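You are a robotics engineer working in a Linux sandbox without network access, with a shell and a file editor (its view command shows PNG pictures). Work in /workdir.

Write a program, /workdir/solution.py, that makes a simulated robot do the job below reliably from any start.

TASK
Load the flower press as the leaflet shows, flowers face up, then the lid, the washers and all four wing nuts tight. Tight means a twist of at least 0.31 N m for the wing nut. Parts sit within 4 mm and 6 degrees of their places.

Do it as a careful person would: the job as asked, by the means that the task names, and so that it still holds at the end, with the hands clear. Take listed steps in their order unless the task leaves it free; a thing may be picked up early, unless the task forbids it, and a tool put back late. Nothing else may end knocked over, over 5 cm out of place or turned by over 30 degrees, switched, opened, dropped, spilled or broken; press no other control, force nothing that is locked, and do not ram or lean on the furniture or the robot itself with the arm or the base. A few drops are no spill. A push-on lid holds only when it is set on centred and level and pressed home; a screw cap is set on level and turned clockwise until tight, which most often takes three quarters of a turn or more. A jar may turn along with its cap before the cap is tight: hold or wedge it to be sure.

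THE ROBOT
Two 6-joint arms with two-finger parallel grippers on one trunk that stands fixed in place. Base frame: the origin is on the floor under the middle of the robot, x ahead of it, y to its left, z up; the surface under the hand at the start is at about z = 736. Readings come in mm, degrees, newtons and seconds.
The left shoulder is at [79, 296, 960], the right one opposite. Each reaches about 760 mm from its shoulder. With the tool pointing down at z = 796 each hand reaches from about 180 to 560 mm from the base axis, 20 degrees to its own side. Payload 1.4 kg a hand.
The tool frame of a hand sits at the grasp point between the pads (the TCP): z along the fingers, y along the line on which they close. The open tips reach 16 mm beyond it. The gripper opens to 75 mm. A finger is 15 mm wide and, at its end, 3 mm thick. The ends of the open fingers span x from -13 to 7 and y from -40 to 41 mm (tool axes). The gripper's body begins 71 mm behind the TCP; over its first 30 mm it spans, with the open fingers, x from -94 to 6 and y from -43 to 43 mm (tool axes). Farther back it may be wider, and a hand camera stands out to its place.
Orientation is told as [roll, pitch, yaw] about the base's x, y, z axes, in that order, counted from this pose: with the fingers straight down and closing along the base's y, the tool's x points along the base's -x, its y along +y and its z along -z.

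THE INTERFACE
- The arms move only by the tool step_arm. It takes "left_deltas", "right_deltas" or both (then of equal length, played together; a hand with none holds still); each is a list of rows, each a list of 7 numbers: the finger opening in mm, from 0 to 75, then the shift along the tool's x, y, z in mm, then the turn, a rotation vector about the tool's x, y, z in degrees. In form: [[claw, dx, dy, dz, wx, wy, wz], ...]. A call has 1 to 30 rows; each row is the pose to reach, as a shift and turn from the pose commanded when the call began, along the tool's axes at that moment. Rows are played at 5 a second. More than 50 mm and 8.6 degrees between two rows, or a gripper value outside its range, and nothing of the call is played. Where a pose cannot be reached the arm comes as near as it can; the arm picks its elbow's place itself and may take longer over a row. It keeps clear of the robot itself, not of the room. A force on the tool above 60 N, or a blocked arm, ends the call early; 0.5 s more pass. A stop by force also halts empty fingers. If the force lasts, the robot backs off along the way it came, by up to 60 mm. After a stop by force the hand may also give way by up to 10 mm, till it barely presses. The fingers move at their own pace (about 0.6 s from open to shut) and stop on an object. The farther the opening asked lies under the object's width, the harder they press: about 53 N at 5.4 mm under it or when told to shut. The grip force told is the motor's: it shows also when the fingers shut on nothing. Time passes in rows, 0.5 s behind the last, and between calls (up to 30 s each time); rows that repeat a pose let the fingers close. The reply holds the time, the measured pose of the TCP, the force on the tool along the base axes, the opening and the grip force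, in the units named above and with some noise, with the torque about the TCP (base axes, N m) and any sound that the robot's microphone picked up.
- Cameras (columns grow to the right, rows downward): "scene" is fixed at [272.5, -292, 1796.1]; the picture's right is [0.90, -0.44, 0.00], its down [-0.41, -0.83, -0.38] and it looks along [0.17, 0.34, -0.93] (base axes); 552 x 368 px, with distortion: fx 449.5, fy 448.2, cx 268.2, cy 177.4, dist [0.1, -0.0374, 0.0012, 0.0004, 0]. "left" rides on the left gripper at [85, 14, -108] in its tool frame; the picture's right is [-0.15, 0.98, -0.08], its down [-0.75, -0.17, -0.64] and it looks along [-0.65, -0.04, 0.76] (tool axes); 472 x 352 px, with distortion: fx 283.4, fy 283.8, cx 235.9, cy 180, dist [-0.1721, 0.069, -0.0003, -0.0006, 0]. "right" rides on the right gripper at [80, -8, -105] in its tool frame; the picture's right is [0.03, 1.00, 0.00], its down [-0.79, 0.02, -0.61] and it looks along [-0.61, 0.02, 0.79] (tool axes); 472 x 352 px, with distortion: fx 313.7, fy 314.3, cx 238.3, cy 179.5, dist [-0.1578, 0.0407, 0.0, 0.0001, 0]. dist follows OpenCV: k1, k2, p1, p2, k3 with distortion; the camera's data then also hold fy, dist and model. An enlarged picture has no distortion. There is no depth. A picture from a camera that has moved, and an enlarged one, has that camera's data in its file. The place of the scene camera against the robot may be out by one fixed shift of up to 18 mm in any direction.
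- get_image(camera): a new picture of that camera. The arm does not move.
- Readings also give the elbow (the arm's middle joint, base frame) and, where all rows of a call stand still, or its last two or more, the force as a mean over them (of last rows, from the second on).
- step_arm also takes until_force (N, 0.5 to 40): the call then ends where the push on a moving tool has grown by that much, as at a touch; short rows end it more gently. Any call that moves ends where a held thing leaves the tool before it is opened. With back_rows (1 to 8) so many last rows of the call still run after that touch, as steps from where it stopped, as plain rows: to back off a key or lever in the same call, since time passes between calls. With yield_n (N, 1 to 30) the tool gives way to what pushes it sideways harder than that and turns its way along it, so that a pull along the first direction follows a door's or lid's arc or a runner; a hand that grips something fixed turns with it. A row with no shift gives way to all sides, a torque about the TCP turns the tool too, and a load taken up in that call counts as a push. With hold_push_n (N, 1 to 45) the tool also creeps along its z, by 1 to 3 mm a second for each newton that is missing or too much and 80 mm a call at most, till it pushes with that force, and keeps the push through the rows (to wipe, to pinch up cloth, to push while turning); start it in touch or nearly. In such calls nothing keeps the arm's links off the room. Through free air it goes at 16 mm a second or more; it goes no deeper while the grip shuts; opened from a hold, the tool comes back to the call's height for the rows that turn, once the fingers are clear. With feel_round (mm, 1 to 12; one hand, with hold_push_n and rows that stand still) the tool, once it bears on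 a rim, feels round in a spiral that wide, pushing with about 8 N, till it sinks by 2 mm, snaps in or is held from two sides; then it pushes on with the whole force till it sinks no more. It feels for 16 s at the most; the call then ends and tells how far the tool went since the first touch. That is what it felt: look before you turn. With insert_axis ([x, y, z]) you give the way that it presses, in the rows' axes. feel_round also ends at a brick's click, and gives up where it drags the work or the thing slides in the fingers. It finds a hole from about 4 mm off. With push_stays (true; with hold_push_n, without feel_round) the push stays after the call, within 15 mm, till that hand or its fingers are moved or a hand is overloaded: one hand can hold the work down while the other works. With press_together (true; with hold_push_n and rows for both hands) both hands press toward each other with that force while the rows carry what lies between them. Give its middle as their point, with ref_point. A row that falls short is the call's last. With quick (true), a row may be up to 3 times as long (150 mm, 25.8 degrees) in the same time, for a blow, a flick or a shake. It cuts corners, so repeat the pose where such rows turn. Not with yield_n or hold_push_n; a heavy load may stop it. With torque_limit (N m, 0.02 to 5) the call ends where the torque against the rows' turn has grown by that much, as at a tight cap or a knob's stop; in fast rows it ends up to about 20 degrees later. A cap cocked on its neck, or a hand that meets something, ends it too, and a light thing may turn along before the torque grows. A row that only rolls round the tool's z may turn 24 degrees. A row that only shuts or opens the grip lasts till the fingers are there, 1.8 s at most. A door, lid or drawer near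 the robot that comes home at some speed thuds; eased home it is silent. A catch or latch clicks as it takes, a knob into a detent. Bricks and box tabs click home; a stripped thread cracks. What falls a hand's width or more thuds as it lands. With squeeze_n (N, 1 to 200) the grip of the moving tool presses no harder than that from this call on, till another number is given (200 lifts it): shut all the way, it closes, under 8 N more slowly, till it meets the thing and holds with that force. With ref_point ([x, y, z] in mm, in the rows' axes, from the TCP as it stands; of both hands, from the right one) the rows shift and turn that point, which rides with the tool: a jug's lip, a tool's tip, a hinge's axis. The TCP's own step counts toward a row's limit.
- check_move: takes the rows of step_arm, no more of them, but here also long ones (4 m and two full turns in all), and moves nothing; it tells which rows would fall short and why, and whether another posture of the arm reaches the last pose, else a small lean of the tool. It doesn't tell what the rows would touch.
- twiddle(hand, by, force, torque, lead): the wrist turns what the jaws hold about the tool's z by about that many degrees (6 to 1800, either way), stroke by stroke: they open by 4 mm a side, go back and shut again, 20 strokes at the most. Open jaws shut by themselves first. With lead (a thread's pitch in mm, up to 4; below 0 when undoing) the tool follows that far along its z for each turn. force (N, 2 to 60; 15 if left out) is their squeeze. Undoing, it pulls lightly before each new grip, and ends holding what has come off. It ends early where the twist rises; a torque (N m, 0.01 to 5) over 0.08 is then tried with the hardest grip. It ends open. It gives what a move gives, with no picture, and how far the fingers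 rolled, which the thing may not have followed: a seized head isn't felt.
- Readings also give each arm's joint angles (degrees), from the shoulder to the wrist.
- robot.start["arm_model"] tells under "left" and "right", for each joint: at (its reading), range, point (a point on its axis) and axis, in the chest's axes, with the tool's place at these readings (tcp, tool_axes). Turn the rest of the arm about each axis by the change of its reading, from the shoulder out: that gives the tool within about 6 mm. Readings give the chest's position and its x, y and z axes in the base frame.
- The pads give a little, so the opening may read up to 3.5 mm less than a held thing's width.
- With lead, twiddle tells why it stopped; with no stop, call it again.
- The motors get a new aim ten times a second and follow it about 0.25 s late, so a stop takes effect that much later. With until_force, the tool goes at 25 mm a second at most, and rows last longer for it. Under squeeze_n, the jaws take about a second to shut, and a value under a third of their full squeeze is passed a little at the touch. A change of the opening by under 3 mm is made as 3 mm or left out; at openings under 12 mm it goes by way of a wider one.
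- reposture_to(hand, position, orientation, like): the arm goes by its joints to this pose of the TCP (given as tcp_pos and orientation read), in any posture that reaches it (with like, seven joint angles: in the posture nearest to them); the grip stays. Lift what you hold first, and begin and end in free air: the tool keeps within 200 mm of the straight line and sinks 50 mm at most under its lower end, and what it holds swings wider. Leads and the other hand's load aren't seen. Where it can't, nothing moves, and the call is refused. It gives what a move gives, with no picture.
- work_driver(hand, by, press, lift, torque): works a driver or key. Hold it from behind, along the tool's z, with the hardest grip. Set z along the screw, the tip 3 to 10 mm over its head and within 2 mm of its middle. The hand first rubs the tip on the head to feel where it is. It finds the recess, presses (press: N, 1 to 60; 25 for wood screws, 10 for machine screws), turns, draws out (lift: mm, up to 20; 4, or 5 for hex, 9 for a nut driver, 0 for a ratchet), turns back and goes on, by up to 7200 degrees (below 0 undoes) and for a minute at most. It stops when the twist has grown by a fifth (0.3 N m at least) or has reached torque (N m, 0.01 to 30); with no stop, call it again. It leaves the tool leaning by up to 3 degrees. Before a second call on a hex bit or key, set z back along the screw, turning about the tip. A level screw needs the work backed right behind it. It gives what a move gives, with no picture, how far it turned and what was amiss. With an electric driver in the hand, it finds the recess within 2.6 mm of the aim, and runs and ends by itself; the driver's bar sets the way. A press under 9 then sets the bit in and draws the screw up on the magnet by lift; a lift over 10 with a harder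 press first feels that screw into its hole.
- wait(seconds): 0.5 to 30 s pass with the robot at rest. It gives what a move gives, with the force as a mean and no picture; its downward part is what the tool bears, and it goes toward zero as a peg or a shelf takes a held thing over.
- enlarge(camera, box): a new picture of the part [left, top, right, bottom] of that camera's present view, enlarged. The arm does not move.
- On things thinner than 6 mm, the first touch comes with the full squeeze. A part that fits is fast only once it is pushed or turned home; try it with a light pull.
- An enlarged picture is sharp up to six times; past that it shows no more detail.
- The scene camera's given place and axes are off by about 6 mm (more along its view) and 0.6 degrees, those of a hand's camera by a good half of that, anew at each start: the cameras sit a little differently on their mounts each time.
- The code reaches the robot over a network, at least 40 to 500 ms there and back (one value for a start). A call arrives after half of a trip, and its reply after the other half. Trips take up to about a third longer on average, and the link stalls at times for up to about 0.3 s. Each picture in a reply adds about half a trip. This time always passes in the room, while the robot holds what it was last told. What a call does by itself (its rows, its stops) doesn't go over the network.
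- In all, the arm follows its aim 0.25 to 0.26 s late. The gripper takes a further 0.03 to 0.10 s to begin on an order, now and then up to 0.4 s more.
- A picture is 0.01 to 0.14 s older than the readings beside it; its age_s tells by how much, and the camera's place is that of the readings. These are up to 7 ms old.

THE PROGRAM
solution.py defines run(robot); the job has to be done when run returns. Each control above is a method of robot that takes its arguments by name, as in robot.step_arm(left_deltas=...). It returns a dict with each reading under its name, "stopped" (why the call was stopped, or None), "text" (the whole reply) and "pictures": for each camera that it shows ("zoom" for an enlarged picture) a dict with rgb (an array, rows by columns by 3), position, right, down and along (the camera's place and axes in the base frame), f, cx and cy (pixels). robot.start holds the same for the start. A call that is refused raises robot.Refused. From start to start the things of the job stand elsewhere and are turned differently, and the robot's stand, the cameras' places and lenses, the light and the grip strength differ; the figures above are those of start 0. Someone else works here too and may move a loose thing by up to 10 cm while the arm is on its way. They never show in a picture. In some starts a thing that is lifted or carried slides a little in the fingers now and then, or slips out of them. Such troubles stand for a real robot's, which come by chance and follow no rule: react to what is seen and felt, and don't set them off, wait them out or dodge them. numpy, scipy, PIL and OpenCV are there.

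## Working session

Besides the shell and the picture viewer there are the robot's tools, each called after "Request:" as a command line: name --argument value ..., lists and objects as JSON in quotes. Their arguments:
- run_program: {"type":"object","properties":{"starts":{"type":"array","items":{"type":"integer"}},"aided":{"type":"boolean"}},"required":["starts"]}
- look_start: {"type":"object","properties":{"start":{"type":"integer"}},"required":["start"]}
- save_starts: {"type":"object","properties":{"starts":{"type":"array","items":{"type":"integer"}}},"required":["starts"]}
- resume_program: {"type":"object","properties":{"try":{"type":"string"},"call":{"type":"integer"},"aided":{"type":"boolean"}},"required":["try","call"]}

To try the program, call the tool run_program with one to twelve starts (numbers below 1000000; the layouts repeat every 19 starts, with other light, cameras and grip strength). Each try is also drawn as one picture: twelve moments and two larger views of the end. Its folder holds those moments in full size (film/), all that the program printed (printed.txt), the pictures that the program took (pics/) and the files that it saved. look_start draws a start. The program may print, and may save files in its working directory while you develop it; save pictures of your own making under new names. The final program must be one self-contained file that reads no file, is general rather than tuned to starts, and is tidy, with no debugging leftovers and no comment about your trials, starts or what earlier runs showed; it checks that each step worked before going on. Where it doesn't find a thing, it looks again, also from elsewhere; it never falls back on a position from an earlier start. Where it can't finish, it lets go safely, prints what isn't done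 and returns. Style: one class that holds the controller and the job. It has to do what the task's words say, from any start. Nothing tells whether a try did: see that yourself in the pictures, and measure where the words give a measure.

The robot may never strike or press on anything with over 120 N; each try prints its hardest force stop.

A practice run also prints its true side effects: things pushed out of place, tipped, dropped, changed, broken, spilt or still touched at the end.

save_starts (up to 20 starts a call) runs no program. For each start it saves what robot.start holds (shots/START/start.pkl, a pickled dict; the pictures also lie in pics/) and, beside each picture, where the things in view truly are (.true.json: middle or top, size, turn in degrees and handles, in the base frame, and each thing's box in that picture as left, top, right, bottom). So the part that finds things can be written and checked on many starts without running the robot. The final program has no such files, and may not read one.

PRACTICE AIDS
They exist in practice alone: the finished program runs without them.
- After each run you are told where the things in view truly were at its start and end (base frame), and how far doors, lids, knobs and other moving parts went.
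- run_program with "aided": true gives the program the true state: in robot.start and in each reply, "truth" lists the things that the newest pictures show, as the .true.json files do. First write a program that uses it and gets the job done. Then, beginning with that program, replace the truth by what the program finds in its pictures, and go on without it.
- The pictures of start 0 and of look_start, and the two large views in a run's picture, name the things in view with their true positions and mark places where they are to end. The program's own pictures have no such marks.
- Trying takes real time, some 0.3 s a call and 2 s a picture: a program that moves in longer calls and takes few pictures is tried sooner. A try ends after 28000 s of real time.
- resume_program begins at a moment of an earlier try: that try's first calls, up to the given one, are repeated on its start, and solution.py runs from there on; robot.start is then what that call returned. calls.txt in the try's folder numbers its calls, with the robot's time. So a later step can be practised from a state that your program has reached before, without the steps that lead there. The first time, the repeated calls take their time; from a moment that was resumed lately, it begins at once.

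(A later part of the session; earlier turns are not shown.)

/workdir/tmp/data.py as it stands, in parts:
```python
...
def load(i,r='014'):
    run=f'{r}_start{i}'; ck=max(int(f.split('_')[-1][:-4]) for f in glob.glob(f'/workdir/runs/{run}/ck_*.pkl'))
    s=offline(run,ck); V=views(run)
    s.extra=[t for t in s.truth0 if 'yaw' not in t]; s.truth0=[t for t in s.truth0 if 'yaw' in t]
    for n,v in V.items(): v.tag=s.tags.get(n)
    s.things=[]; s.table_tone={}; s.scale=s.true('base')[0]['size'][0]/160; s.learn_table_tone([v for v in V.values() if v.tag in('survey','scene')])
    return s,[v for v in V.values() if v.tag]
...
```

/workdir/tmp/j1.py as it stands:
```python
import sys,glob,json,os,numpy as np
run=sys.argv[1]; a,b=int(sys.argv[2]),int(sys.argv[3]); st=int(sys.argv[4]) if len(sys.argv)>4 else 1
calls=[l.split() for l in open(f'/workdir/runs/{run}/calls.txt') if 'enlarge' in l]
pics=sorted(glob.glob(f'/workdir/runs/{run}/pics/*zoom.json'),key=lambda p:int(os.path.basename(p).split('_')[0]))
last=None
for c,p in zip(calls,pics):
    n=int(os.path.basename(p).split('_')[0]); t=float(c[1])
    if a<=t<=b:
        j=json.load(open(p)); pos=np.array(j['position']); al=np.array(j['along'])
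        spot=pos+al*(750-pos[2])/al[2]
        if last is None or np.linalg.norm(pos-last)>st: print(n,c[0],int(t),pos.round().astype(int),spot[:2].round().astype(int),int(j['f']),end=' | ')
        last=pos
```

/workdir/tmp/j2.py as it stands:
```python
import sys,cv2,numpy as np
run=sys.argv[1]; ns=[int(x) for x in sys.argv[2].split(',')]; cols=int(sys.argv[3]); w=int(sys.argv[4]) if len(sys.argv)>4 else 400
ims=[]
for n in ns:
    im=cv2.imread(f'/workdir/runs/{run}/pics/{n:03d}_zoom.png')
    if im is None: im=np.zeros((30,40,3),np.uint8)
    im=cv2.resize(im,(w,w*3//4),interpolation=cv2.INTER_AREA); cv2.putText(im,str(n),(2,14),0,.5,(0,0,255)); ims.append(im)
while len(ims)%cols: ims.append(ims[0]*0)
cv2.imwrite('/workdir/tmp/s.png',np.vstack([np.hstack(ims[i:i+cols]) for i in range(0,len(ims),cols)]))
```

```bash
cd /workdir && cat src/80_load.py src/90_job.py
```

```text
    # ------------------------------------------------------------------ loading the press

    PROBES = [(0, 0), (0, 0), (1.2, 0), (-1.2, 0), (0, 1), (0, -1), (2.4, 0), (-2.4, 0)]

    def seats(self, kind, place, face):
        """The poses on the press in which a part may end; all flowers point the same way."""
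        yaws = range(0, 360, 180 if kind in ("card", "lid") else 15)
        flowers = [part for part in self.fitted if part.face not in (None, "spacer")]
        if flowers and face not in (None, "spacer"):
            yaws = [bearing(flowers[0].seat[:, 0])]
        return [pose(spin(yaw), np.multiply(place, self.scale)) for yaw in yaws]

    def install(self, kind, place, face=None):
        """Fetches a part and sets it on the press, until it is seen to sit there."""
        def best_seat(arm, thing, grip):
            claw = {"card": 60, "lid": 36, "washer": 28, "nut": 18}[kind]
            tools = [shifted(self.press.frame @ seat @ inverse(grip), 7 * UP) for seat in seats]
            costs = [self.strain(arm, tool, claw, thing) for tool in tools]
            return min(costs), seats[np.argmin(costs)]

        def placed(thing):
            offs = [norm(gap(self.press.frame @ seat, thing.frame)) for seat in seats]
            thing.seat = seats[np.argmin(offs)]
            return min(offs) < 8 and self.sits(self.nearer_arm(self.middle(thing)), thing, 90)

        seats = self.seats(kind, place, face)
        for _ in range(7):
            part = self.fetch(kind, face, lambda *how: best_seat(*how)[0], placed)
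            arm = next((arm for arm in self.arms if arm.held), None)
            if not arm or self.deliver(arm, part, best_seat(arm, part, part.grip)[1]):
                self.forget(part)
                self.fitted.append(part)
                if kind == "lid":
                    on_top = [solid(apply(part.seat, piece.points * self.scale) / self.scale) for piece in part.parts]
                    self.press.parts = on_top + self.press.parts
                self.mark(face or kind)  # DEV
                return
        raise RuntimeError(f"the {face or kind} could not be set on the press")

    def deliver(self, arm, part, seat):
        """Takes the held part to a seat; tells whether it sits there, and else looks where it has got to."""
        part.seat = seat
        lowered = self.lower_onto_studs(arm, part)
        if not lowered and self.shut(arm, part) > 1.5:
            self.put_down(arm, part.taken_at)
            self.find_press()
            return False
        self.let_go(arm)
        last = part.frame
        arrived = norm(gap(last, self.press.frame @ part.seat)[:2]) < 15
        looks = (self.sits(arm, part, yaw) for yaw in (None, 0, 90))
        if arrived and (any(looks) if lowered or part.kind != "card" else all(looks)):
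            return True
        part.frame, part.tried = last, []
        self.find_again(part, 50, arm)
        return False

    def lower_onto_studs(self, arm, part):
        """Threads the held part past the tips of the studs and dowels; tells whether it got to its seat."""
        release = part.seat[2, 3] + {"card": 4.5, "washer": 5.5}.get(part.kind, 0.0)
        gates = np.multiply([self.STUD_TOP] + [self.DOWEL_TOP] * (part.kind == "card"), self.scale)
        if not self.approach(arm, part, gates[0]):
            return False
        self.move(arm, self.over_seat(part, gates[0] + 10), step=5)
        for gate, probes in zip(gates, (self.PROBES, [None] + self.PROBES)):
            if not any(self.pass_gate(arm, part, gate, max(gate - 9, release), probe) for probe in probes):
                return False
        if release < gates[-1] - 10:
            self.bring(arm, part, release, 1.2)
        return True

    def approach(self, arm, part, height):
        """Carries the held part to where the press shows past it; tells whether both are seen there."""
        for _ in range(4):
            before = self.press.frame
            self.travel(arm, self.lookout(arm, part, height))
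            self.anchor(arm)
            part.frame = self.hand(arm) @ part.grip
            if not self.still_holds(arm):
                return False
            if not self.see_press(arm):
                self.find_press()
            elif norm(gap(self.press.frame, before)) < 6:
                self.press.sighted = self.press.frame
                return self.see_both(arm, part, height)
        return False

    def line_up(self, arm, part, gate, aside):
        """Brings the held part just above tips of a height; returns how far off it stays, or None if it is lost."""
        off, damping = np.zeros(6), 0.0
        for _ in range(5):
            if not self.still_holds(arm):
                return None
            self.bring(arm, part, gate + 2, 0.4, aside - damping * np.r_[off[:2], 0])
            if not self.see_both(arm, part, gate):
                return None
            before, off = off, gap(self.over_seat(part, gate + 2, aside) @ part.grip, part.frame)
            damping = 0.4 * (off[:2] @ before[:2] < 0)
            print('   off', off)  # DEV
            if norm(off[:2]) + abs(off[5]) * (part.kind in ("card", "lid")) < (0.9 if part.kind == "card" else 0.6):
                break
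        return np.r_[off[:2], 0]

    def pass_gate(self, arm, part, gate, below, probe):
        """Lowers the held part, lined up anew if a probe is given; tells whether it went past tips of a height."""
        aside = np.zeros(3)
        if probe is None:
            self.bring(arm, part, gate + 2, 0.4)
        else:
            aside = spin(bearing(self.hand(arm)[:, 0])) @ np.r_[probe, 0]
            off = self.line_up(arm, part, gate, aside)
            if off is None:
                return False
            aside -= off / 2
        self.bring(arm, part, max(gate - 1.5, below), 0.55, aside)
        self.bring(arm, part, below, 1.5, aside)
        if part.kind == "lid" and (self.hand(arm) - self.over_seat(part, below))[2, 3] > 5:
            tool = self.over_seat(part, below, aside)
            stirs = [np.r_[spin(45 * k)[:, 0] * (1 + k / 12), 0, 0, np.sin(1.3 * k) * k / 15] for k in range(25)]
            self.move(arm, *(nudged(tool, stir) for stir in stirs), tool)
            print('   stirred', gap(self.over_seat(part, below), self.hand(arm)))  # DEV
        if not self.see_both(arm, part, gate):
            return False
        corners = apply(inverse(self.press.frame) @ part.frame, part.parts[0].points * [1, 1, 0] * part.scale)
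        height = corners[:, 2].max() if part.kind == "card" else corners[:, 2].mean()
        centred = norm(corners.mean(0)[:2] - part.seat[:2, 3]) < 2 + (probe is None)
        print('  gate %.1f %.1f' % (height - gate, below - gate), gap(inverse(self.press.frame) @ part.frame, part.seat), self.ft(arm), self.n)  # DEV
        if height < gate - 4 or (centred and height < below + 2.5):
            return True
        self.bring(arm, part, gate + 4, 2, aside)
        return False

    def over_seat(self, part, height, aside=(0, 0, 0)):
        """The tool's pose that has the held part at a height above the press's foot."""
        frame = shifted(self.press.frame @ part.seat, aside + UP * (height - part.seat[2, 3]))
        return frame @ inverse(part.grip)

    def bring(self, arm, part, height, within, aside=(0, 0, 0)):
        goal = self.over_seat(part, height, aside)
        if norm(gap(goal, self.hand(arm))[:3]) > 5:
            self.move(arm, goal, step=2.5)
        angle = within * np.array([1.5, 1.5, 0.8]) if part.kind in ("card", "lid") else 2.5
        self.settle(arm, goal, part.grip[:3, 3], (within, within, max(within, 0.8)), angle, int(1.7 / within ** 2) + 1)
        print('   bring %.1f' % height, gap(goal @ part.grip, self.hand(arm) @ part.grip), self.n)  # DEV

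    def lookout(self, arm, part, height):
        """A pose near the one over the seat from which the camera sees the studs past the held part."""
        studs = self.STUDS * self.scale if part.kind in ("card", "lid") else [part.seat[:2, 3]]
        marks = apply(self.press.frame, [(x + dx, y + dy, z * self.scale) for (x, y), dx, dy, z
                                         in product(studs, (-3, 3), (-3, 3), (60, 68, 75))])
        lens, choices = self.lenses[arm.name], []
        steps = (0, -12, 12, -40, 40, -60, 60)
        for x, y, z in [(0, 0, 10)] if part.kind == "card" else product(steps, steps, (10, 22)):
            tool = self.over_seat(part, height + z, self.press.frame[:3, :3] @ [x, y, 0])
            view = Record(rgb=lens["rgb"], f=lens["f"], centre=np.array([lens["cx"], lens["cy"]]),
                          frame=tool @ arm.mount, tool=tool, opening=self.opening(arm))
            part.frame = tool @ part.grip
            seen = self.in_sight(view, marks) & ~self.hides(part, view.frame[:3, 3], marks, 1)
            choices.append((seen.mean() - norm([x, y, z]) / 200 - (self.solve(arm, tool)[1] < 3), tool))
        return max(choices, key=lambda pair: pair[0])[1]

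    def see_both(self, arm, part, height):
        """Measures the held part and the press in the same pictures; tells whether the part is still held."""
        large = part.kind in ("card", "lid")
        part.frame, target = self.hand(arm) @ part.grip, self.over_seat(part, height - 6) @ part.grip
        views = [self.look(arm, np.vstack([self.around(apply(frame, (x, 0, 0)), 40 if large else 20)
                                           for frame in (part.frame, target)])) for x in ((-55, 55) if large else (0,))]
        if not self.see_held(arm, views):
            return False
        if part.kind == "lid":
            self.press.frame = self.press.sighted
            self.fit(self.press, views + [self.look(arm)], [0.7, 0.7, 0.2, 0, 0, 0.15], 2.5)
        elif not self.see_press(arm):
            return False
        elif large:
            self.fit(self.press, views, [1, 1, 0.2, 0, 0, 0], 2)
        else:
            stud = self.make_thing("stud", self.press.frame @ pose(None, part.seat[:3, 3] * [1, 1, 0]))
            support = self.fit(stud, views, [0.6, 0.6, 0, 0, 0, 0], 2)
            print('   stud %.2f' % support, apply(inverse(self.press.frame), stud.frame[:3, 3])[:2] - part.seat[:2, 3], self.press.frame[2, 3] - self.table)  # DEV
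            if support > 0.5:
                part.seat = pose(part.seat, [*apply(inverse(self.press.frame), stud.frame[:3, 3])[:2], part.seat[2, 3]])
        return True

    def see_press(self, arm):
        """Follows the press in a wide picture; tells whether it is still about where it was.

        Behind a held card or lid too little of it shows to tell its turn.
        """
        view, last = self.look(arm), self.press.frame
        turn = {"card": 0.0, "lid": 0.1}.get(arm.held and arm.held.kind, 2.0)
        if self.fit(self.press, [view], [3, 3, 0.2 + 0.4 * turn, 0, 0, turn], 6) > 0.66 + 0.03 * turn:
            self.press.frame[2, 3] = np.clip(self.press.frame[2, 3], self.table - 2, self.table + 2)
            return True
        self.press.frame = last
        return turn > 1 and self.spot(self.press, [view]) > 0

    def sits(self, arm, part, yaw):
        """Whether a part that was let go lies on its seat, seen from where the hand is or with it at a yaw."""
        part.frame = self.press.frame @ part.seat
        if yaw is None:
            self.move(arm, self.raised(arm, self.hand(arm)))
        else:
            self.peer(arm, self.middle(part), 240, yaw, 24)
        if not (self.see_press(arm) or self.inspect(arm, self.press, 40 if yaw is None else 110)):
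            return False
        part.frame = seat = self.press.frame @ part.seat
        if part.kind == "nut":
            return self.see_nut(arm, part)
        view = self.close_up(arm, part, 12)
        support = self.fit(part, [view], [1.5, 1.5, 0.5, 1, 2, 2], 4)
        there = support > 0.66 and self.looks_right(part, view) and not part.face_down
        print('   support %.2f' % support)  # DEV
        off = gap(part.frame, seat)
        print('  sits', there, off)  # DEV
        return there and norm(off[:3]) < 3.5 and lean(part.frame) < (9 if part.kind == "washer" else 3)
    # ------------------------------------------------------------------ the job

    def get_to_know(self):
        self.faces = self.read_leaflet()
        kinds = ["lid", "card", "base", "nut"]
        for rows in ((490,), (330, 560)):
            if len(self.loose("tray")) < 2 or any(map(self.lacks, kinds)):
                self.take_stock(kinds, rows)
        if not self.loose("base") or len(self.loose("tray")) < 2:
            raise RuntimeError("the press and its two trays were not found")
        self.press = self.loose("base")[0]
        self.parts_tray, *_, self.card_tray = sorted(self.loose("tray"), key=lambda tray: tray.frame[1, 3])
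        self.tray_home = self.card_tray.frame

    def arrange(self):
        def placed():
            off = gap(site, self.press.frame)
            return norm(off[:2]) < 25 and abs(wrap(off[5], 180)) < 10

        site = self.loading_site()
        print('site', site[:2, 3], bearing(site[:, 0]))  # DEV
        self.shift_tray(self.tray_berth(site))
        for _ in range(3):
            self.shift_press(site, placed)
            self.shift_tray(self.tray_berth(self.press.frame))
            if self.measure_press():
                return
        raise RuntimeError("the press could not be measured")

    def load_cards(self):
        for number, face in enumerate(self.faces):
            if number >= len(self.on_press("card")):
                self.install("card", (0, 0, self.BOARD + number * self.CARD), face)
        self.shift_tray(self.tray_home)

    def on_press(self, kind):
        return [part for part in self.fitted if part.kind == kind]

    def fill_studs(self, kind, height):
        """Sets a part of a kind on each stud that has none."""
        for stud in self.STUDS:
            if all(norm(part.seat[:2, 3] - stud) > 20 for part in self.on_press(kind)):
                self.install(kind, (*stud, height))

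    def close_press(self):
        stack = self.BOARD + len(self.faces) * self.CARD
        if not self.on_press("lid"):  # DEV
          self.install("lid", (0, 0, stack))  # DEV
        # FINAL self.install("lid", (0, 0, stack))
        self.fill_studs("washer", stack + self.LID)

    def slack_nuts(self, axis):
        """The nuts on the press that are not yet tight, the farthest along an axis first."""
        nuts = [nut for nut in self.on_press("nut") if not nut.tight]
        return sorted(nuts, key=lambda nut: -(self.press.frame @ nut.seat)[axis, 3])

    def fasten(self):
        """Sets the nuts on, runs them all down and then tightens them, until all four have stayed tight."""
        for _ in range(7):
            self.fill_studs("nut", self.STARTED)
            for nut in self.slack_nuts(0):
                if nut.stop is None:
                    self.run_down(nut)
                    self.mark("run_down")  # DEV
            for nut in self.slack_nuts(1):
                self.tighten(nut)
                self.mark("tighten")  # DEV
            self.check_nuts()
            if sum(nut.tight for nut in self.on_press("nut")) == len(self.STUDS):
                return
        raise RuntimeError("a wing nut does not stay tight")

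    def withdraw(self):
        """Sets down what is still held and takes both hands clear."""
        for arm in sorted(self.arms, key=lambda arm: (arm.held is not None, -lean(self.hand(arm)))):
            if arm.held:
                self.put_down(arm, arm.held.taken_at)
            elif arm.claw == 0 and self.opening(arm) > 1.2:
                self.let_go(arm)
            self.park(arm)

    def do_job(self):
        steps = [(self.calibrate, "measuring the arms"), (self.get_to_know, "finding the parts"),
                 (self.arrange, "bringing the work within reach"), (self.load_cards, "stacking the cards"),
                 (self.close_press, "putting on the lid and the washers"), (self.fasten, "tightening the wing nuts")]
        try:
            while steps:
                steps[0][0]()
                steps.pop(0)
            print("The press is loaded and its four wing nuts are tight.")
        except (RuntimeError, ValueError, self.robot.Refused) as trouble:
            print(f"Stopped because {trouble}. Not done: {', '.join(name for _, name in steps)}.")
        with suppress(self.robot.Refused):
            self.withdraw()


def run(robot):
    FlowerPress(robot).do_job()
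```

```bash
cd /workdir && python3 tmp/j1.py 041_start115 1180 1340 0; python3 tmp/j2.py 041_start115 770,771,787,789,792,798,800,802,804,806,808,916 4 400
```

```text
693 638 1183 [414  46 964] [ 244 -112] 268 | 697 642 1193 [275 282 909] [317 429] 268 | 699 644 1197 [273 278 874] [304 392] 268 | 704 649 1204 [273 279 873] [304 391] 268 | 711 656 1215 [273 280 873] [305 392] 268 | 716 661 1233 [ 529  540 1081] [494 438] 268 | 719 663 1236 [ 529  444 1078] [492 341] 268 | 721 665 1239 [ 526  356 1076] [488 248] 268 | 723 667 1243 [ 487  271 1077] [482 155] 268 | 725 669 1248 [ 465  131 1079] [523 233] 268 | 727 671 1251 [ 459   36 1083] [517 135] 268 | 731 675 1263 [ 516 -115  928] [ 538 -281] 410 | 733 677 1268 [ 516 -114  897] [ 536 -252] 343 | 736 680 1272 [ 515 -115  894] [ 533 -249] 328 | 739 683 1276 [ 515 -115  894] [ 533 -250] 327 | 741 685 1280 [ 514 -115  916] [ 533 -270] 320 | 744 688 1287 [198  -5 954] [ 350 -113] 255 | 751 695 1300 [283   6 952] [433 -95] 720 | 756 699 1304 [282   7 952] [432 -95] 720 | 761 704 1311 [283   7 942] [426 -90] 740 | 770 713 1327 [279   5 968] [ 439 -104] 255 | 774 717 1337 [ 538  538 1079] [503 436] 268 | 
```

View /workdir/tmp/s.png

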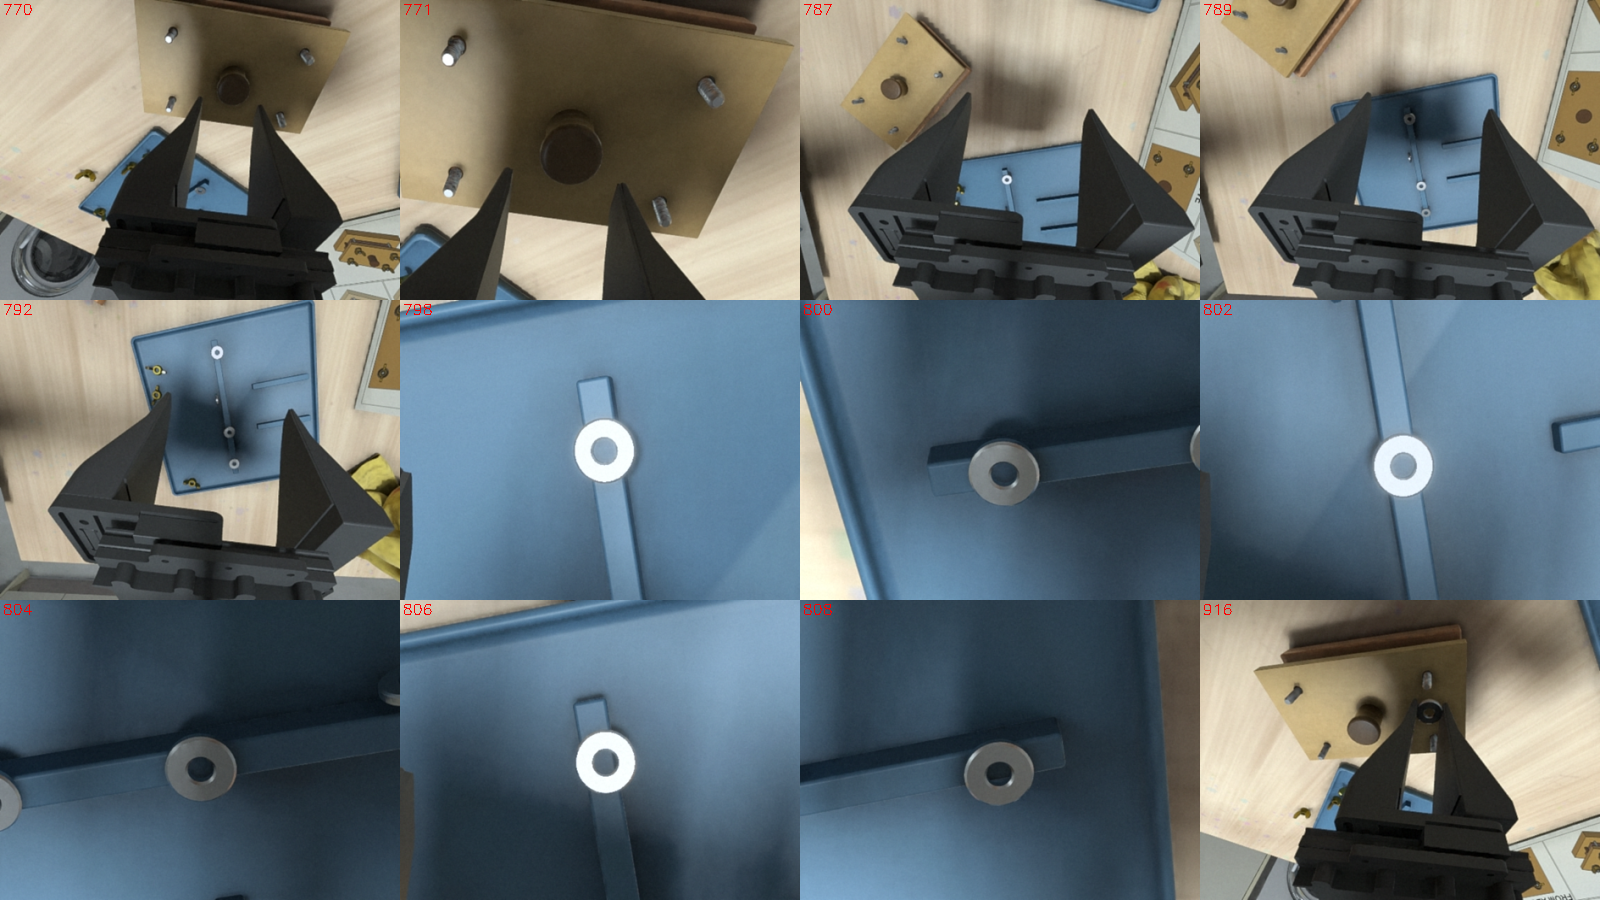

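```bash
cd /workdir && python3 tmp/j1.py 041_start115 2000 2700 12; python3 - <<'E'
import cv2,json,glob,os,numpy as np
run='041_start115'
P=np.array([508,-212,755.])
ims=[]
for p in sorted(glob.glob(f'runs/{run}/pics/*zoom.json'),key=lambda p:int(os.path.basename(p).split('_')[0])):
    j=json.load(open(p)); n=int(os.path.basename(p).split('_')[0])
    d=P-np.array(j['position']); z=d@j['along']
    if z<50: continue
    u=j['cx']+j['f']*(d@j['right'])/z; v=j['cy']+j['f']*(d@j['down'])/z
    im=cv2.imread(p[:-4]+'png'); h,w=im.shape[:2]
    if 0<u<w and 0<v<h*(0.6 if j['f']<500 else 1):
        r=45*j['f']/z
        M=np.array([[100/r,0,100-u*100/r],[0,100/r,100-v*100/r]])
        c=cv2.warpAffine(im,M,(200,200),flags=cv2.INTER_CUBIC); cv2.putText(c,str(n),(2,14),0,.5,(0,0,255)); ims.append(c)
print(len(ims))
while len(ims)%8: ims.append(ims[0]*0)
cv2.imwrite('tmp/s.png',np.vstack([np.hstack(ims[i:i+8]) for i in range(0,len(ims),8)]))
E
```

```text
1083 1018 2000 [ 330  264 1040] [296 161] 1218 | 1085 1020 2004 [ 176  292 1006] [416 216] 1403 | 1087 1022 2010 [ 601  368 1018] [720 288] 1217 | 1089 1024 2014 [500 368 938] [948 334] 1629 | 1091 1026 2019 [ 568  108 1038] [683 182] 1234 | 1093 1028 2023 [458 190 949] [833  54] 1558 | 1095 1030 2029 [ 226  448 1043] [245 347] 1297 | 1097 1032 2033 [ 306  520 1008] [257 356] 1505 | 1099 1034 2038 [ 374  234 1038] [338 132] 1204 | 1101 1036 2042 [ 224  270 1004] [461 184] 1384 | 1103 1038 2047 [ 574  535 1047] [606 470] 1220 | 1105 1040 2051 [435 497 982] [735 528] 1485 | 1108 1043 2062 [ 251 -140 1084] [308  47] 1273 | 1110 1045 2066 [ 202 -138 1066] [424 -26] 1299 | 1112 1047 2070 [ 360  -13 1091] [ 391 -131] 1322 | 1114 1049 2074 [ 259 -116 1064] [484 -20] 1322 | 1117 1052 2084 [ 297  -26 1095] [379  57] 1331 | 1119 1054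 2088 [ 232  101 1053] [461 -78] 1334 | 1122 1056 2094 [ 282  555 1084] [276 449] 268 | 1124 1058 2097 [ 288  458 1081] [254 352] 268 | 1126 1060 2101 [ 281  368 1076] [243 256] 268 | 1128 1062 2105 [ 280  277 1076] [237 162] 268 | 1130 1064 2108 [ 277  186 1075] [232  69] 268 | 1132 1066 2111 [ 251  124 1075] [224 -27] 268 | 1134 1068 2116 [ 391   42 1084] [449 141] 268 | 1136 1070 2119 [ 397  134 1080] [452 237] 268 | 1138 1072 2123 [ 395  223 1078] [447 331] 268 | 1140 1074 2126 [ 399  314 1076] [451 425] 268 | 1142 1076 2131 [ 456  451 1079] [422 347] 268 | 1144 1078 2134 [ 456  545 1083] [422 443] 268 | 1146 1080 2138 [ 565  512 1078] [593 437] 268 | 1148 1082 2141 [ 556  428 1082] [591 339] 268 | 1150 1084 2144 [ 553  350 1076] [585 245] 268 | 1152 1086 2150 [ 530  222 1075] [622 325] 268 | 1154 1088 2153 [ 529  135 1075] [620 227] 268 | 1156 1090 2156 [ 527   48 1075] [613 133] 268 | 1159 1093 2167 [ 207 -124 1068] [249  70] 255 | 1161 1095 2172 [ 226  -99 1081] [ 255 -193] 255 | 1163 1097 2175 [ 246 -166 1079] [ 242 -284] 255 | 1165 1099 2179 [ 242 -259 1081] [ 236 -370] 255 | 1167 1101 2183 [ 241 -352 1086] [ 234 -460] 255 | 1169 1103 2188 [ 418 -415 1084] [ 388 -313] 255 | 1171 1105 2191 [ 425 -321 1085] [ 395 -220] 255 | 1173 1107 2196 [ 416 -172 1081] [ 418 -290] 255 | 1176 1109 2200 [ 418  -75 1078] [ 419 -195] 255 | 1178 1111 2204 [ 413   14 1084] [ 448 -100] 255 | 1180 1113 2207 [ 531  -21 1071] [ 593 -106] 255 | 1182 1115 2210 [ 524 -109 1072] [ 587 -203] 255 | 1184 1117 2213 [ 518 -191 1074] [ 586 -296] 255 | 1186 1119 2216 [ 513 -274 1069] [ 577 -390] 255 | 1188 1121 2220 [ 476 -350 1061] [ 575 -482] 255 | 1190 1123 2225 [ 590  -95 1005] [ 726 -151] 1230 | 1192 1125 2231 [ 641 -128 1027] [671 -43] 1540 | 1194 1127 2235 [ 579 -213  989] [722 -91] 1224 |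 1196 1129 2238 [ 640 -197 1033] [ 696 -102] 1520 | 1198 1131 2242 [ 570 -220  998] [724 -92] 1223 | 1200 1133 2245 [ 631 -207 1032] [ 688 -114] 1544 | 1202 1135 2251 [ 588  -93 1010] [ 732 -149] 1223 | 1204 1137 2257 [ 635 -122 1034] [670 -30] 1572 | 1206 1139 2264 [ 593 -133  999] [ 772 -194] 1234 | 1208 1141 2270 [ 665 -158 1038] [704 -72] 1601 | 1210 1143 2276 [ 358 -458 1051] [ 332 -364] 1225 | 1212 1145 2280 [ 220 -390 1021] [ 425 -432] 1358 | 1215 1148 2288 [ 535  564 1046] [558 505] 1217 | 1217 1150 2292 [386 513 967] [754 586] 1501 | 1220 1153 2300 [ 385 -126 1044] [ 385 -233] 1207 | 1222 1155 2304 [ 261 -203 1019] [ 475 -145] 1339 | 1225 1158 2314 [ 579   32 1002] [767  61] 1222 | 1228 1160 2320 [ 607   66 1019] [692 -60] 1603 | 1230 1162 2325 [ 574  540 1045] [599 477] 1222 | 1232 1164 2329 [435 499 985] [745 533] 1503 | 1235 1167 2338 [ 400 -479 1047] [ 372 -385] 1206 | 1237 1169 2342 [ 264 -413 1022] [ 468 -454] 1358 | 1240 1172 2350 [ 616   90 1004] [782 143] 1204 | 1244 1176 2359 [ 268  227 1042] [317 325] 1220 | 1246 1178 2363 [ 161  296 1005] [400 221] 1387 | 1249 1181 2372 [ 251 -139 1084] [307  46] 1273 | 1251 1183 2376 [ 203 -139 1066] [425 -28] 1282 | 1253 1185 2380 [ 361  -15 1089] [ 390 -133] 1288 | 1255 1187 2384 [ 260 -116 1065] [487 -17] 1320 | 1258 1190 2394 [ 296  -22 1096] [379  59] 1347 | 1260 1192 2398 [ 232  100 1053] [459 -78] 1334 | 1262 1194 2404 [ 331  553 1083] [326 446] 268 | 1264 1196 2407 [ 336  455 1081] [302 349] 268 | 1266 1198 2411 [ 334  365 1077] [294 254] 268 | 1268 1200 2414 [ 330  276 1076] [290 162] 268 | 1270 1202 2418 [ 327  185 1076] [285  66] 268 | 1272 1204 2421 [ 298  119 1075] [276 -26] 268 | 1274 1206 2426 [ 441   42 1085] [501 140] 268 | 1276 1208 2429 [ 445  133 1081] [500 236] 268 | 1278 1210 2432 [ 445  223 1079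] [499 331] 268 | 1280 1212 2436 [ 446  313 1076] [499 425] 268 | 1282 1214 2441 [ 505  449 1078] [471 344] 268 | 1285 1216 2444 [ 505  544 1084] [474 442] 268 | 1288 1219 2454 [ 246 -118 1069] [294  66] 255 | 1290 1221 2459 [ 300  -74 1082] [ 306 -196] 255 | 1292 1223 2463 [ 296 -168 1082] [ 297 -287] 255 | 1294 1225 2467 [ 292 -261 1081] [ 286 -374] 255 | 1296 1227 2470 [ 290 -353 1084] [ 283 -463] 255 | 1298 1229 2475 [ 471 -416 1084] [ 442 -312] 255 | 1300 1231 2478 [ 440 -319 1085] [ 448 -219] 255 | 1302 1233 2484 [ 464 -172 1079] [ 463 -291] 255 | 1304 1235 2487 [ 465  -76 1079] [ 466 -195] 255 | 1306 1237 2490 [ 432   -5 1077] [490 -97] 255 | 1308 1239 2495 [ 569 -332  963] [ 761 -456] 1206 | 1310 1241 2499 [ 627 -333 1005] [ 722 -437] 1287 | 1312 1243 2503 [ 596 -155 1006] [ 737 -223] 1214 | 1314 1245 2509 [ 642 -196 1030] [ 692 -103] 1518 | 1315 1246 2510 [ 178  434 1069] [475 378] 1619 | 1319 1250 2521 [ 591   46 1009] [793  81] 1235 | 1321 1252 2527 [ 618   81 1008] [698 -31] 1552 | 1323 1254 2534 [ 590   31 1006] [783  61] 1218 | 1325 1256 2540 [ 618   61 1007] [695 -58] 1530 | 1327 1258 2546 [ 319  270 1041] [284 168] 1235 | 1329 1260 2550 [ 186  304 1014] [357 164] 1507 | 1332 1263 2558 [ 460 -397 1048] [ 434 -305] 1192 | 1334 1265 2562 [ 316 -358 1020] [ 537 -373] 1356 | 1337 1268 2570 [ 537  549 1047] [561 489] 1201 | 1340 1270 2574 [400 507 986] [699 551] 1485 | 1342 1272 2579 [ 568  104 1036] [679 177] 1221 | 1344 1274 2583 [457 188 949] [830  53] 1572 | 1346 1276 2588 [ 352  121 1045] [404 212] 1220 | 1348 1278 2592 [ 254  214 1004] [481 107] 1387 | 1350 1280 2598 [ 572  537 1046] [603 473] 1206 | 1352 1282 2602 [434 498 984] [740 532] 1507 | 1355 1285 2612 [ 251 -139 1084] [307  47] 1271 | 1357 1287 2616 [ 202 -139 1064] [423 -27] 1301 | 1359 1289 2621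 [ 360  -14 1091] [ 392 -132] 1304 | 1361 1291 2625 [ 260 -116 1064] [485 -17] 1322 | 1364 1294 2635 [ 296  -24 1095] [377  57] 1313 | 1366 1296 2639 [ 233   99 1053] [460 -78] 1334 | 34
```

View /workdir/tmp/s.png

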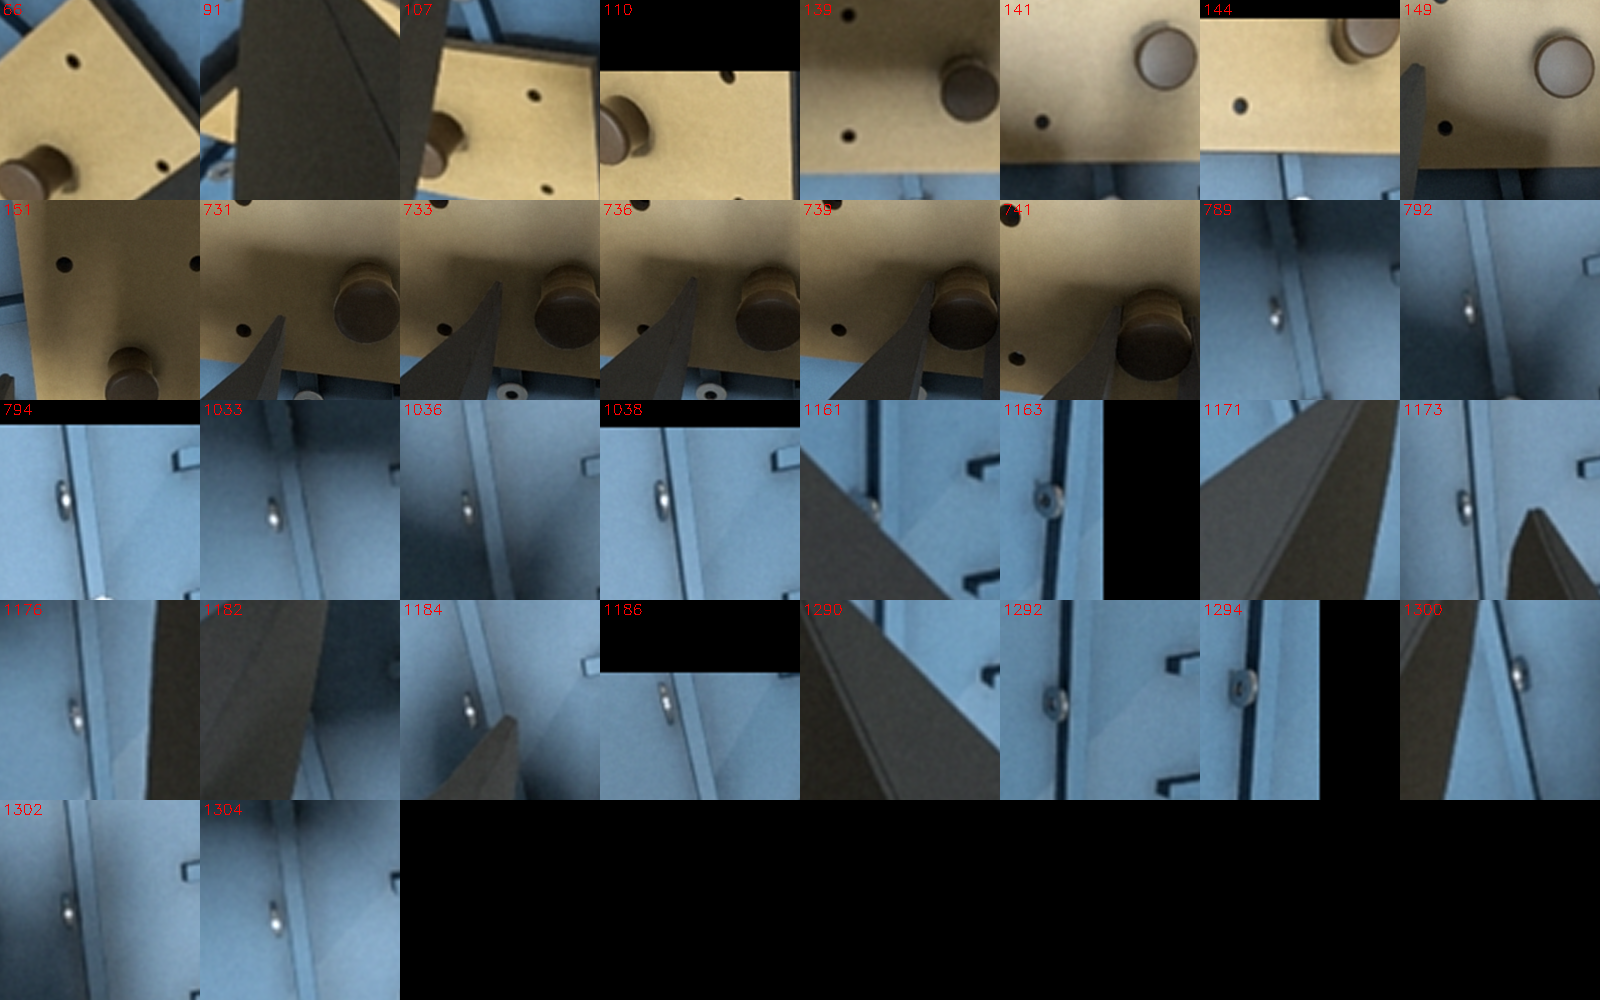

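```bash
cd /workdir && cat src/55_find.py
```

```text
    # ------------------------------------------------------------------ finding things

    KIT = {"lid": 1, "base": 1, "card": 7, "nut": 4, "washer": 4}
    DOUBTFUL = 4
    WORKPLACE = np.array([460.0, 60.0]), np.array([320.0, 540.0])

    def survey(self, rows, arms):
        """Pictures of the table from above, in rows at these distances from the robot."""
        views = []
        for arm in arms:
            columns = range(530, 50, -90) if arm is self.left else range(0, -400, -95)
            for number, x in enumerate(rows):
                for y in columns[::(-1) ** number]:
                    self.peer(arm, np.array([x, y, self.table]), 340, 90)
                    views.append(self.look(arm))
        return views

    def loose(self, kind):
        return [thing for thing in self.things if thing.kind == kind]

    def lacks(self, kind):
        """Whether a part of a kind is unaccounted for; one that escaped many grasps may not be what it seems."""
        sure = [thing for thing in self.loose(kind) if len(thing.tried) < self.DOUBTFUL]
        return len(sure) + len(self.on_press(kind)) < self.KIT[kind]

    def find_trays(self, views):
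        """The two blue trays, the left one first."""
        top = self.overhead(views, np.array([480, 60, self.table + self.TRAY_TOP]), (320, 580), 2.0)
        blue = blur(top.tone[..., 1] - top.tone[..., 0], 0.7)
        level = 0.6 * np.percentile(blue[top.known], 93)
        found = []
        for contour in cv2.findContours((blue > level).astype(np.uint8), cv2.RETR_EXTERNAL, cv2.CHAIN_APPROX_NONE)[0]:
            box = cv2.minAreaRect(contour)
            if 105 < min(box[1]) and max(box[1]) < 175:
                corners = self.lift(top, cv2.boxPoints(box), self.table + self.TRAY_TOP)
                frame = pose(spin(wrap(bearing(corners[1] - corners[0]), 90)), np.r_[corners.mean(0)[:2], self.table])
                found.append(self.make_tray(frame, *np.ptp(apply(inverse(frame), corners), axis=0)[:2]))
        return sorted(found, key=lambda tray: -tray.frame[1, 3])

    def guesses(self, kind, views):
        """Things of a kind that the pictures may show anywhere on the table, the likeliest first."""
        middle, half = self.WORKPLACE
        if kind == "nut":
            top = self.overhead(views, np.r_[middle, self.table + 8], half, 1.5, self.press_bulk())
            yellow = -blur(top.tone[..., 1], 1)
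            yellow -= np.maximum(cv2.morphologyEx(yellow, cv2.MORPH_OPEN, disc(9)), -0.25)
            mass = blur(np.maximum(yellow - 0.08, 0) * (top.tone[..., 0] > -0.15), 5)
            peaks = np.argwhere((mass == cv2.dilate(mass, disc(9))) & (mass > 0.015))
            places = self.lift(top, peaks[np.argsort(-mass[tuple(peaks.T)]), ::-1], self.table + 8)
            return [self.make_thing(kind, pose(None, place - 8 * UP)) for place in places if place[0] < 655][:16]
        thing = self.make_thing(kind, pose(None, np.r_[middle, self.table + self.TRAY_TOP * (kind != "base")]))
        stances = [pose(spin(yaw), thing.frame[:3, 3]) for yaw in range(0, 180, 180 if kind == "washer" else 4)]
        found, unsized = [], kind in ("lid", "card") and not self.press
        for score, frame in self.scan(thing, views, stances, half, 6 + 3 * self.KIT[kind]):
            thing = self.make_thing(kind, frame)
            corners = apply(frame, self.corners(thing))
            best = sorted(views, key=lambda view: norm(view.frame[:3, 3] - frame[:3, 3])
                          - 200 * self.in_sight(view, corners).mean())
            found.append((score + self.fit(thing, best[:2], [3, 3, 1, 0, 0, 3, 0.02 * unsized]), thing))
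        self.dbg = found  # DEV
        return [thing for merit, thing in sorted(found, key=lambda pair: -pair[0]) if merit > 0.7]

    def clashes(self, thing):
        """Whether a thing would be where another is known to be."""
        place = self.middle(thing)
        room = {"nut": -3, "washer": -3, "card": max(12 - lean(thing.frame) / 2, 0)}.get(thing.kind, 25)
        for other in self.things if thing is self.press else self.others(thing):
            if other is thing or (thing is self.press and other.frame[2, 3] > self.table + 17):
                continue
            if other.kind == "tray" and thing.kind != "base":
                continue
            if other.kind in ("nut", "washer"):
                if thing.kind in ("nut", "washer") and norm((self.middle(other) - place)[:2]) < 11:
                    return True
            elif self.outside(other, place) < room:
                above = {"base": np.inf, "lid": 22 if other.kind == "base" else 12}.get(thing.kind, 0.5)
                if place[2] < self.top_of(other) + above or self.distance(other, [place]) < -4:
                    return True
        return thing.kind == "card" and lean(thing.frame) < 30 and self.pierced(thing)

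    def pierced(self, card):
        """Whether a stud would pass through a card."""
        if not self.press:
            return False
        rods = np.array([(x, y, z) for x, y in self.STUDS for z in range(20, 68, 2)]) * self.scale
        local = apply(inverse(card.frame) @ self.press.frame, rods)
        return (np.abs(local - 2 * UP) < [53, 18, 2]).all(1).any()

    def stances(self, thing, heights):
        """Poses in which a thing may rest at its place, on ground of these heights."""
        step = {"washer": 180, "nut": 12}.get(thing.kind, 4)
        turns = [spin(yaw) @ rot([tilt, 0, 0]) @ spin(roll)
                 for tilt, roll in thing.rests for yaw in range(0, 360 if tilt else 180, step)]
        place = self.middle(thing)[:2]
        return [self.resting(thing, turn, np.r_[place, height]) for height in heights for turn in turns]

    def resting(self, thing, turn, place):
        """The pose in which a thing, turned so, has its middle above a place and its lowest point level with it."""
        corners = self.corners(thing) @ turn.T
        return pose(turn, place - np.r_[(corners.min(0) + corners.max(0))[:2] / 2, corners[:, 2].min()])

    def underside(self, thing):
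        """The height of the ground on which a thing rests."""
        lowest = apply(thing.frame, self.corners(thing))[:, 2].min()
        return min(self.grounds(thing), key=lambda height: abs(height - lowest))

    def grounds(self, thing):
        """The heights at which a thing may have come to rest at its place."""
        heights, bare = [], True
        for other in self.others(thing) if thing.kind not in ("base", "tray") else []:
            beyond = self.outside(other, self.middle(thing))
            if other.kind == "tray" and beyond < 5:
                levels = {"nut": [self.TRAY_FLOOR], "washer": [self.TRAY_TOP, self.TRAY_FLOOR]}
                heights += [self.table + level for level in levels.get(thing.kind, [self.TRAY_TOP])]
                bare &= beyond > -5
            elif other.kind in ("base", "lid", "card") and beyond < 0:
                heights.append(self.top_of(other))
        return heights + [self.table] * bool(bare)

    @staticmethod
    def top_of(thing):
        return apply(thing.frame, thing.parts[1].points * thing.scale)[:, 2].mean()

    def read_face(self, card, view):
        """Which card it is, or None; turns its +x toward the flower's head or the fern's tip.

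        A blotter that lies face down is told from a spacer by the colour of its paper.
        """
        def detail(image):
            fine, coarse = (blur(image * seen, sigma) / (blur(seen, sigma) + 1e-6) for sigma in (2.5, 5))
            return np.float32(np.tanh(8 * (fine - coarse)) * seen)

        top = self.overhead([view], self.middle(card), 70, 1.0)
        x, y = np.mgrid[-56:57, -22:23]
        pixels = self.project(top, apply(card.frame, np.dstack([x, y, 0 * x + self.CARD]) * card.scale))
        seen, tone = self.sample(1.0 * top.known, pixels)[..., 0].round(), self.sample(top.tone, pixels)
        if hasattr(view, 'dev'): seen, tone = view.dev  # DEV
        if seen.mean() < 0.6:
            return None
        leaves = 1.0 * (np.hypot((x + 11.5 + 8.5 * np.sign(y)) / 1.4, np.abs(y) - 8) < 5)
        petals = np.abs(np.hypot(x - 33, y) - 9.5) < 5.5
        frond = (x > -37) & (9 * np.abs(y) < 52 - x)
        drawings = {"daisy": leaves - petals / 2, "pansy": leaves + petals, "fern": frond}
        darkness = np.pad(detail(-tone[..., 2]), 6)
        likeness, face, way = max(
            (cv2.matchTemplate(darkness, detail(drawing[::way, ::way]), cv2.TM_CCORR_NORMED).max(), face, way)
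            for face, drawing in drawings.items() for way in (1, -1))
        colours = tone[seen > 0][:, :2]
        paper = np.median(colours, axis=0)
        self.dbg = likeness, paper[0] - paper[1], np.percentile(norm(colours - paper), 92), np.linalg.norm(darkness), way  # DEV
        if likeness > 0.58:
            card.frame = card.frame @ pose(spin(90 - 90 * way))
        else:
            _, face = min([(0.2, "spacer")] + [(norm(known - paper), face) for face, known in self.papers.items()])
            if "spacer" in (face, card.face) or not self.press:
                face, plain = "spacer", paper[0] > paper[1]
            else:
                plain = card.face_down or np.linalg.norm(darkness) < 6
            if not plain or np.percentile(norm(colours - paper), 92) > 0.2:
                return None
        card.face_down = likeness <= 0.58 and face != "spacer"
        self.papers.setdefault(face, paper)
        return face

    def looks_right(self, thing, view):
        """Whether a thing has its own colour where it is taken to be."""
        if thing.kind == "card":
            face = self.read_face(thing, view)
            thing.face = thing.face or face
            return face is not None and face == thing.face
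        if thing.kind not in ("nut", "washer"):
            return True
        pixels = self.project(view, apply(thing.frame, self.corners(thing)))
        blue = np.percentile(self.sample(self.tone(view), 0.8 * pixels[:, None] + 0.2 * pixels[::5])[..., 1], 15)
        self.dbg = blue  # DEV
        return (blue < -0.2) == (thing.kind == "nut")

    def believable(self, thing, views, support):
        """Whether there is room for a thing where it was fitted and it looks right; a blank card must fit well."""
        return (not self.clashes(thing) and any(self.looks_right(thing, view) for view in views)
                and support > 0.78 * thing.face_down)

    def spot(self, thing, views, half=18, heights=None):
        """Finds a thing near its last place in close pictures; returns how well it fits, or 0 if it is not there."""
        last, found = thing.frame, [(-np.inf, 0, thing.frame, thing.face_down)]
        small = thing.kind in ("nut", "washer")
        tilt = {"lid": 1.5, "nut": 3.0}.get(thing.kind, 0.0)
        stances = self.stances(thing, heights or [self.underside(thing)])
        for score, frame in self.scan(thing, views[:1], stances, half, 6):
            reversed_ = frame[2, 2] > 0.5 and frame[:, 0] @ last[:, 0] < 0
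            thing.frame = frame @ pose(spin(180 * reversed_))
            agreeing = views[:1] + [self.aligned(view, thing) for view in views[1:]]
            support = self.fit(thing, agreeing, [2, 2, 0.3, tilt, tilt, 4], 3 if small else 5, slack=1.0)
            print('   spot', thing.kind, '%.2f %.2f' % (score, support), self.middle(thing), '%.0f %.0f' % (bearing(thing.frame[:, 0]), lean(thing.frame))) if not found else 0  # DEV
            sure = support > max(0.58, small * (0.95 - score)) and (score > 0.3 or thing.kind != "washer")
            if sure and self.believable(thing, agreeing, support):
                doubt = norm((agreeing[-1].frame - views[-1].frame)[:3, 3]) / 100 + 0.2 * self.unlikely(thing)
                found.append((support + score - doubt, support, thing.frame, thing.face_down))
        _, support, thing.frame, thing.face_down = max(found, key=lambda entry: entry[0])
        return support

    def spot_askew(self, thing, views, half, least):
        """Finds a card or the lid leaning on something; tells whether it fits better so than a given share."""
        found, likely = [(least, thing.frame, thing.face_down)], []
        heights = {min(self.grounds(thing)), max(self.grounds(thing))}
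        if self.outside(self.press, self.middle(thing)) < half:
            heights |= {self.table + 35, self.table + 60}
        for thing.rests, count in self.ASKEW:
            likely += self.scan(thing, views[:1], self.stances(thing, heights), half, count)
        for _, thing.frame in likely:
            for reach in (12, 5):
                support = self.fit(thing, views, [3, 3, 4, 6, 6, 4], reach, slack=1.0)
            print('   askew %.2f %.2f' % (_, support), self.middle(thing), '%.0f %.0f' % (bearing(thing.frame[:, 0]), lean(thing.frame)))  # DEV
            sunk = self.table - apply(thing.frame, self.corners(thing))[:, 2].min()
            steepest = 78 if support > 0.83 else 35
            if sunk < 6 and lean(thing.frame) < steepest and self.believable(thing, views, support):
                found.append((support, thing.frame, thing.face_down))
        support, thing.frame, thing.face_down = max(found, key=lambda entry: entry[0])
        thing.rests = [(0, 0)]
        return support > least

    def aligned(self, view, thing):
        """A view with its camera shifted a little, so that it shows a thing where that is taken to be."""
        for _, frame in self.scan(thing, [view], [thing.frame], 8, 1):
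            return Record(**{**vars(view), "frame": shifted(view.frame, (thing.frame - frame)[:3, 3])})
        return view

    def unlikely(self, thing):
        """Whether a washer would be level with its rail but beside it, or right at the rail but lower."""
        if thing.kind != "washer":
            return False
        x, y, z = apply(inverse(self.parts_tray.frame), thing.frame[:3, 3])
        return (abs(x - self.WASHER_RAIL) < 8 and abs(y) < 105) != (abs(z - self.TRAY_TOP) < 4)

    def close_up(self, arm, thing, margin=22):
        return self.look(arm, self.around(self.middle(thing), np.abs(self.corners(thing)[:, 0]).max() + margin))

    def inspect(self, arm, thing, half=18):
        """Looks at a thing from above and from aside; tells whether it is within a distance of its place."""
        views = []
        for yaw, slant in ((90, 0), (0, 24)):
            self.peer(arm, self.middle(thing), 265 + half, yaw, slant)
            views.append(self.close_up(arm, thing, half + 6))
        if thing.kind == "nut":
            thing.rests = self.NUT_RESTS
        heights = self.grounds(thing)
        support = self.spot(thing, views, half, heights) or self.spot(thing, views[::-1], half, heights)
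        doubtful = thing.kind in ("card", "lid") and self.press is not None and support < 0.86
        thing.askew = doubtful and self.spot_askew(thing, views, half, max(0.72, support + 0.08))
        tilt = min((tilt for tilt, _ in thing.rests), key=lambda tilt: abs(tilt - lean(thing.frame)))
        thing.rests = [rest for rest in thing.rests if rest[0] == tilt]
        return support > 0 or thing.askew

    def find_again(self, thing, half, arm=None):
        """Tells whether a loose thing is within a distance of its last place, and forgets it otherwise."""
        there = self.inspect(arm or self.nearer_arm(self.middle(thing)), thing, half)
        if not there:
            self.forget(thing)
        return there

    def forget(self, thing):
        self.things = [other for other in self.things if other is not thing]

    def nearer_arm(self, place):
        return min(self.arms, key=lambda arm: norm(place[:2] - arm.shoulder[:2]))

    def take_stock(self, kinds, rows, arms=None):
        """Looks over the table for the trays and for the missing things of these kinds."""
        views = self.survey(rows, arms or self.arms)
        for tray in self.find_trays(views):
            known = [other for other in self.loose("tray") if self.outside(other, tray.frame[:3, 3]) < 50]
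            if known:
                self.relocate(known[0], tray.frame)
            else:
                self.things.append(tray)
        for kind in kinds:
            spots = product((-52, 0, 52) if self.on_press("lid") else (-22, 22), (-22, 22))
            on_top = [self.make_thing(kind, self.press.frame @ pose(None, [x, y, 60])) for x, y in spots if self.press]
            for thing in self.guesses(kind, views) + on_top if self.lacks(kind) else []:
                if self.lacks(kind) and not self.clashes(thing):
                    there = self.inspect(self.nearer_arm(self.middle(thing)), thing, 25)
                    if there and all(norm(self.middle(other) - self.middle(thing)) > 10 for other in self.loose(kind)):
                        self.things.append(thing)
            if kind == "card" and self.loose(kind) and not self.press:
                self.rescale(np.median([card.scale for card in self.loose(kind)]) - 0.01)

    def rescale(self, scale):
        self.scale = scale
        for thing in self.things:
            if thing.kind != "tray":
                thing.scale = scale
```

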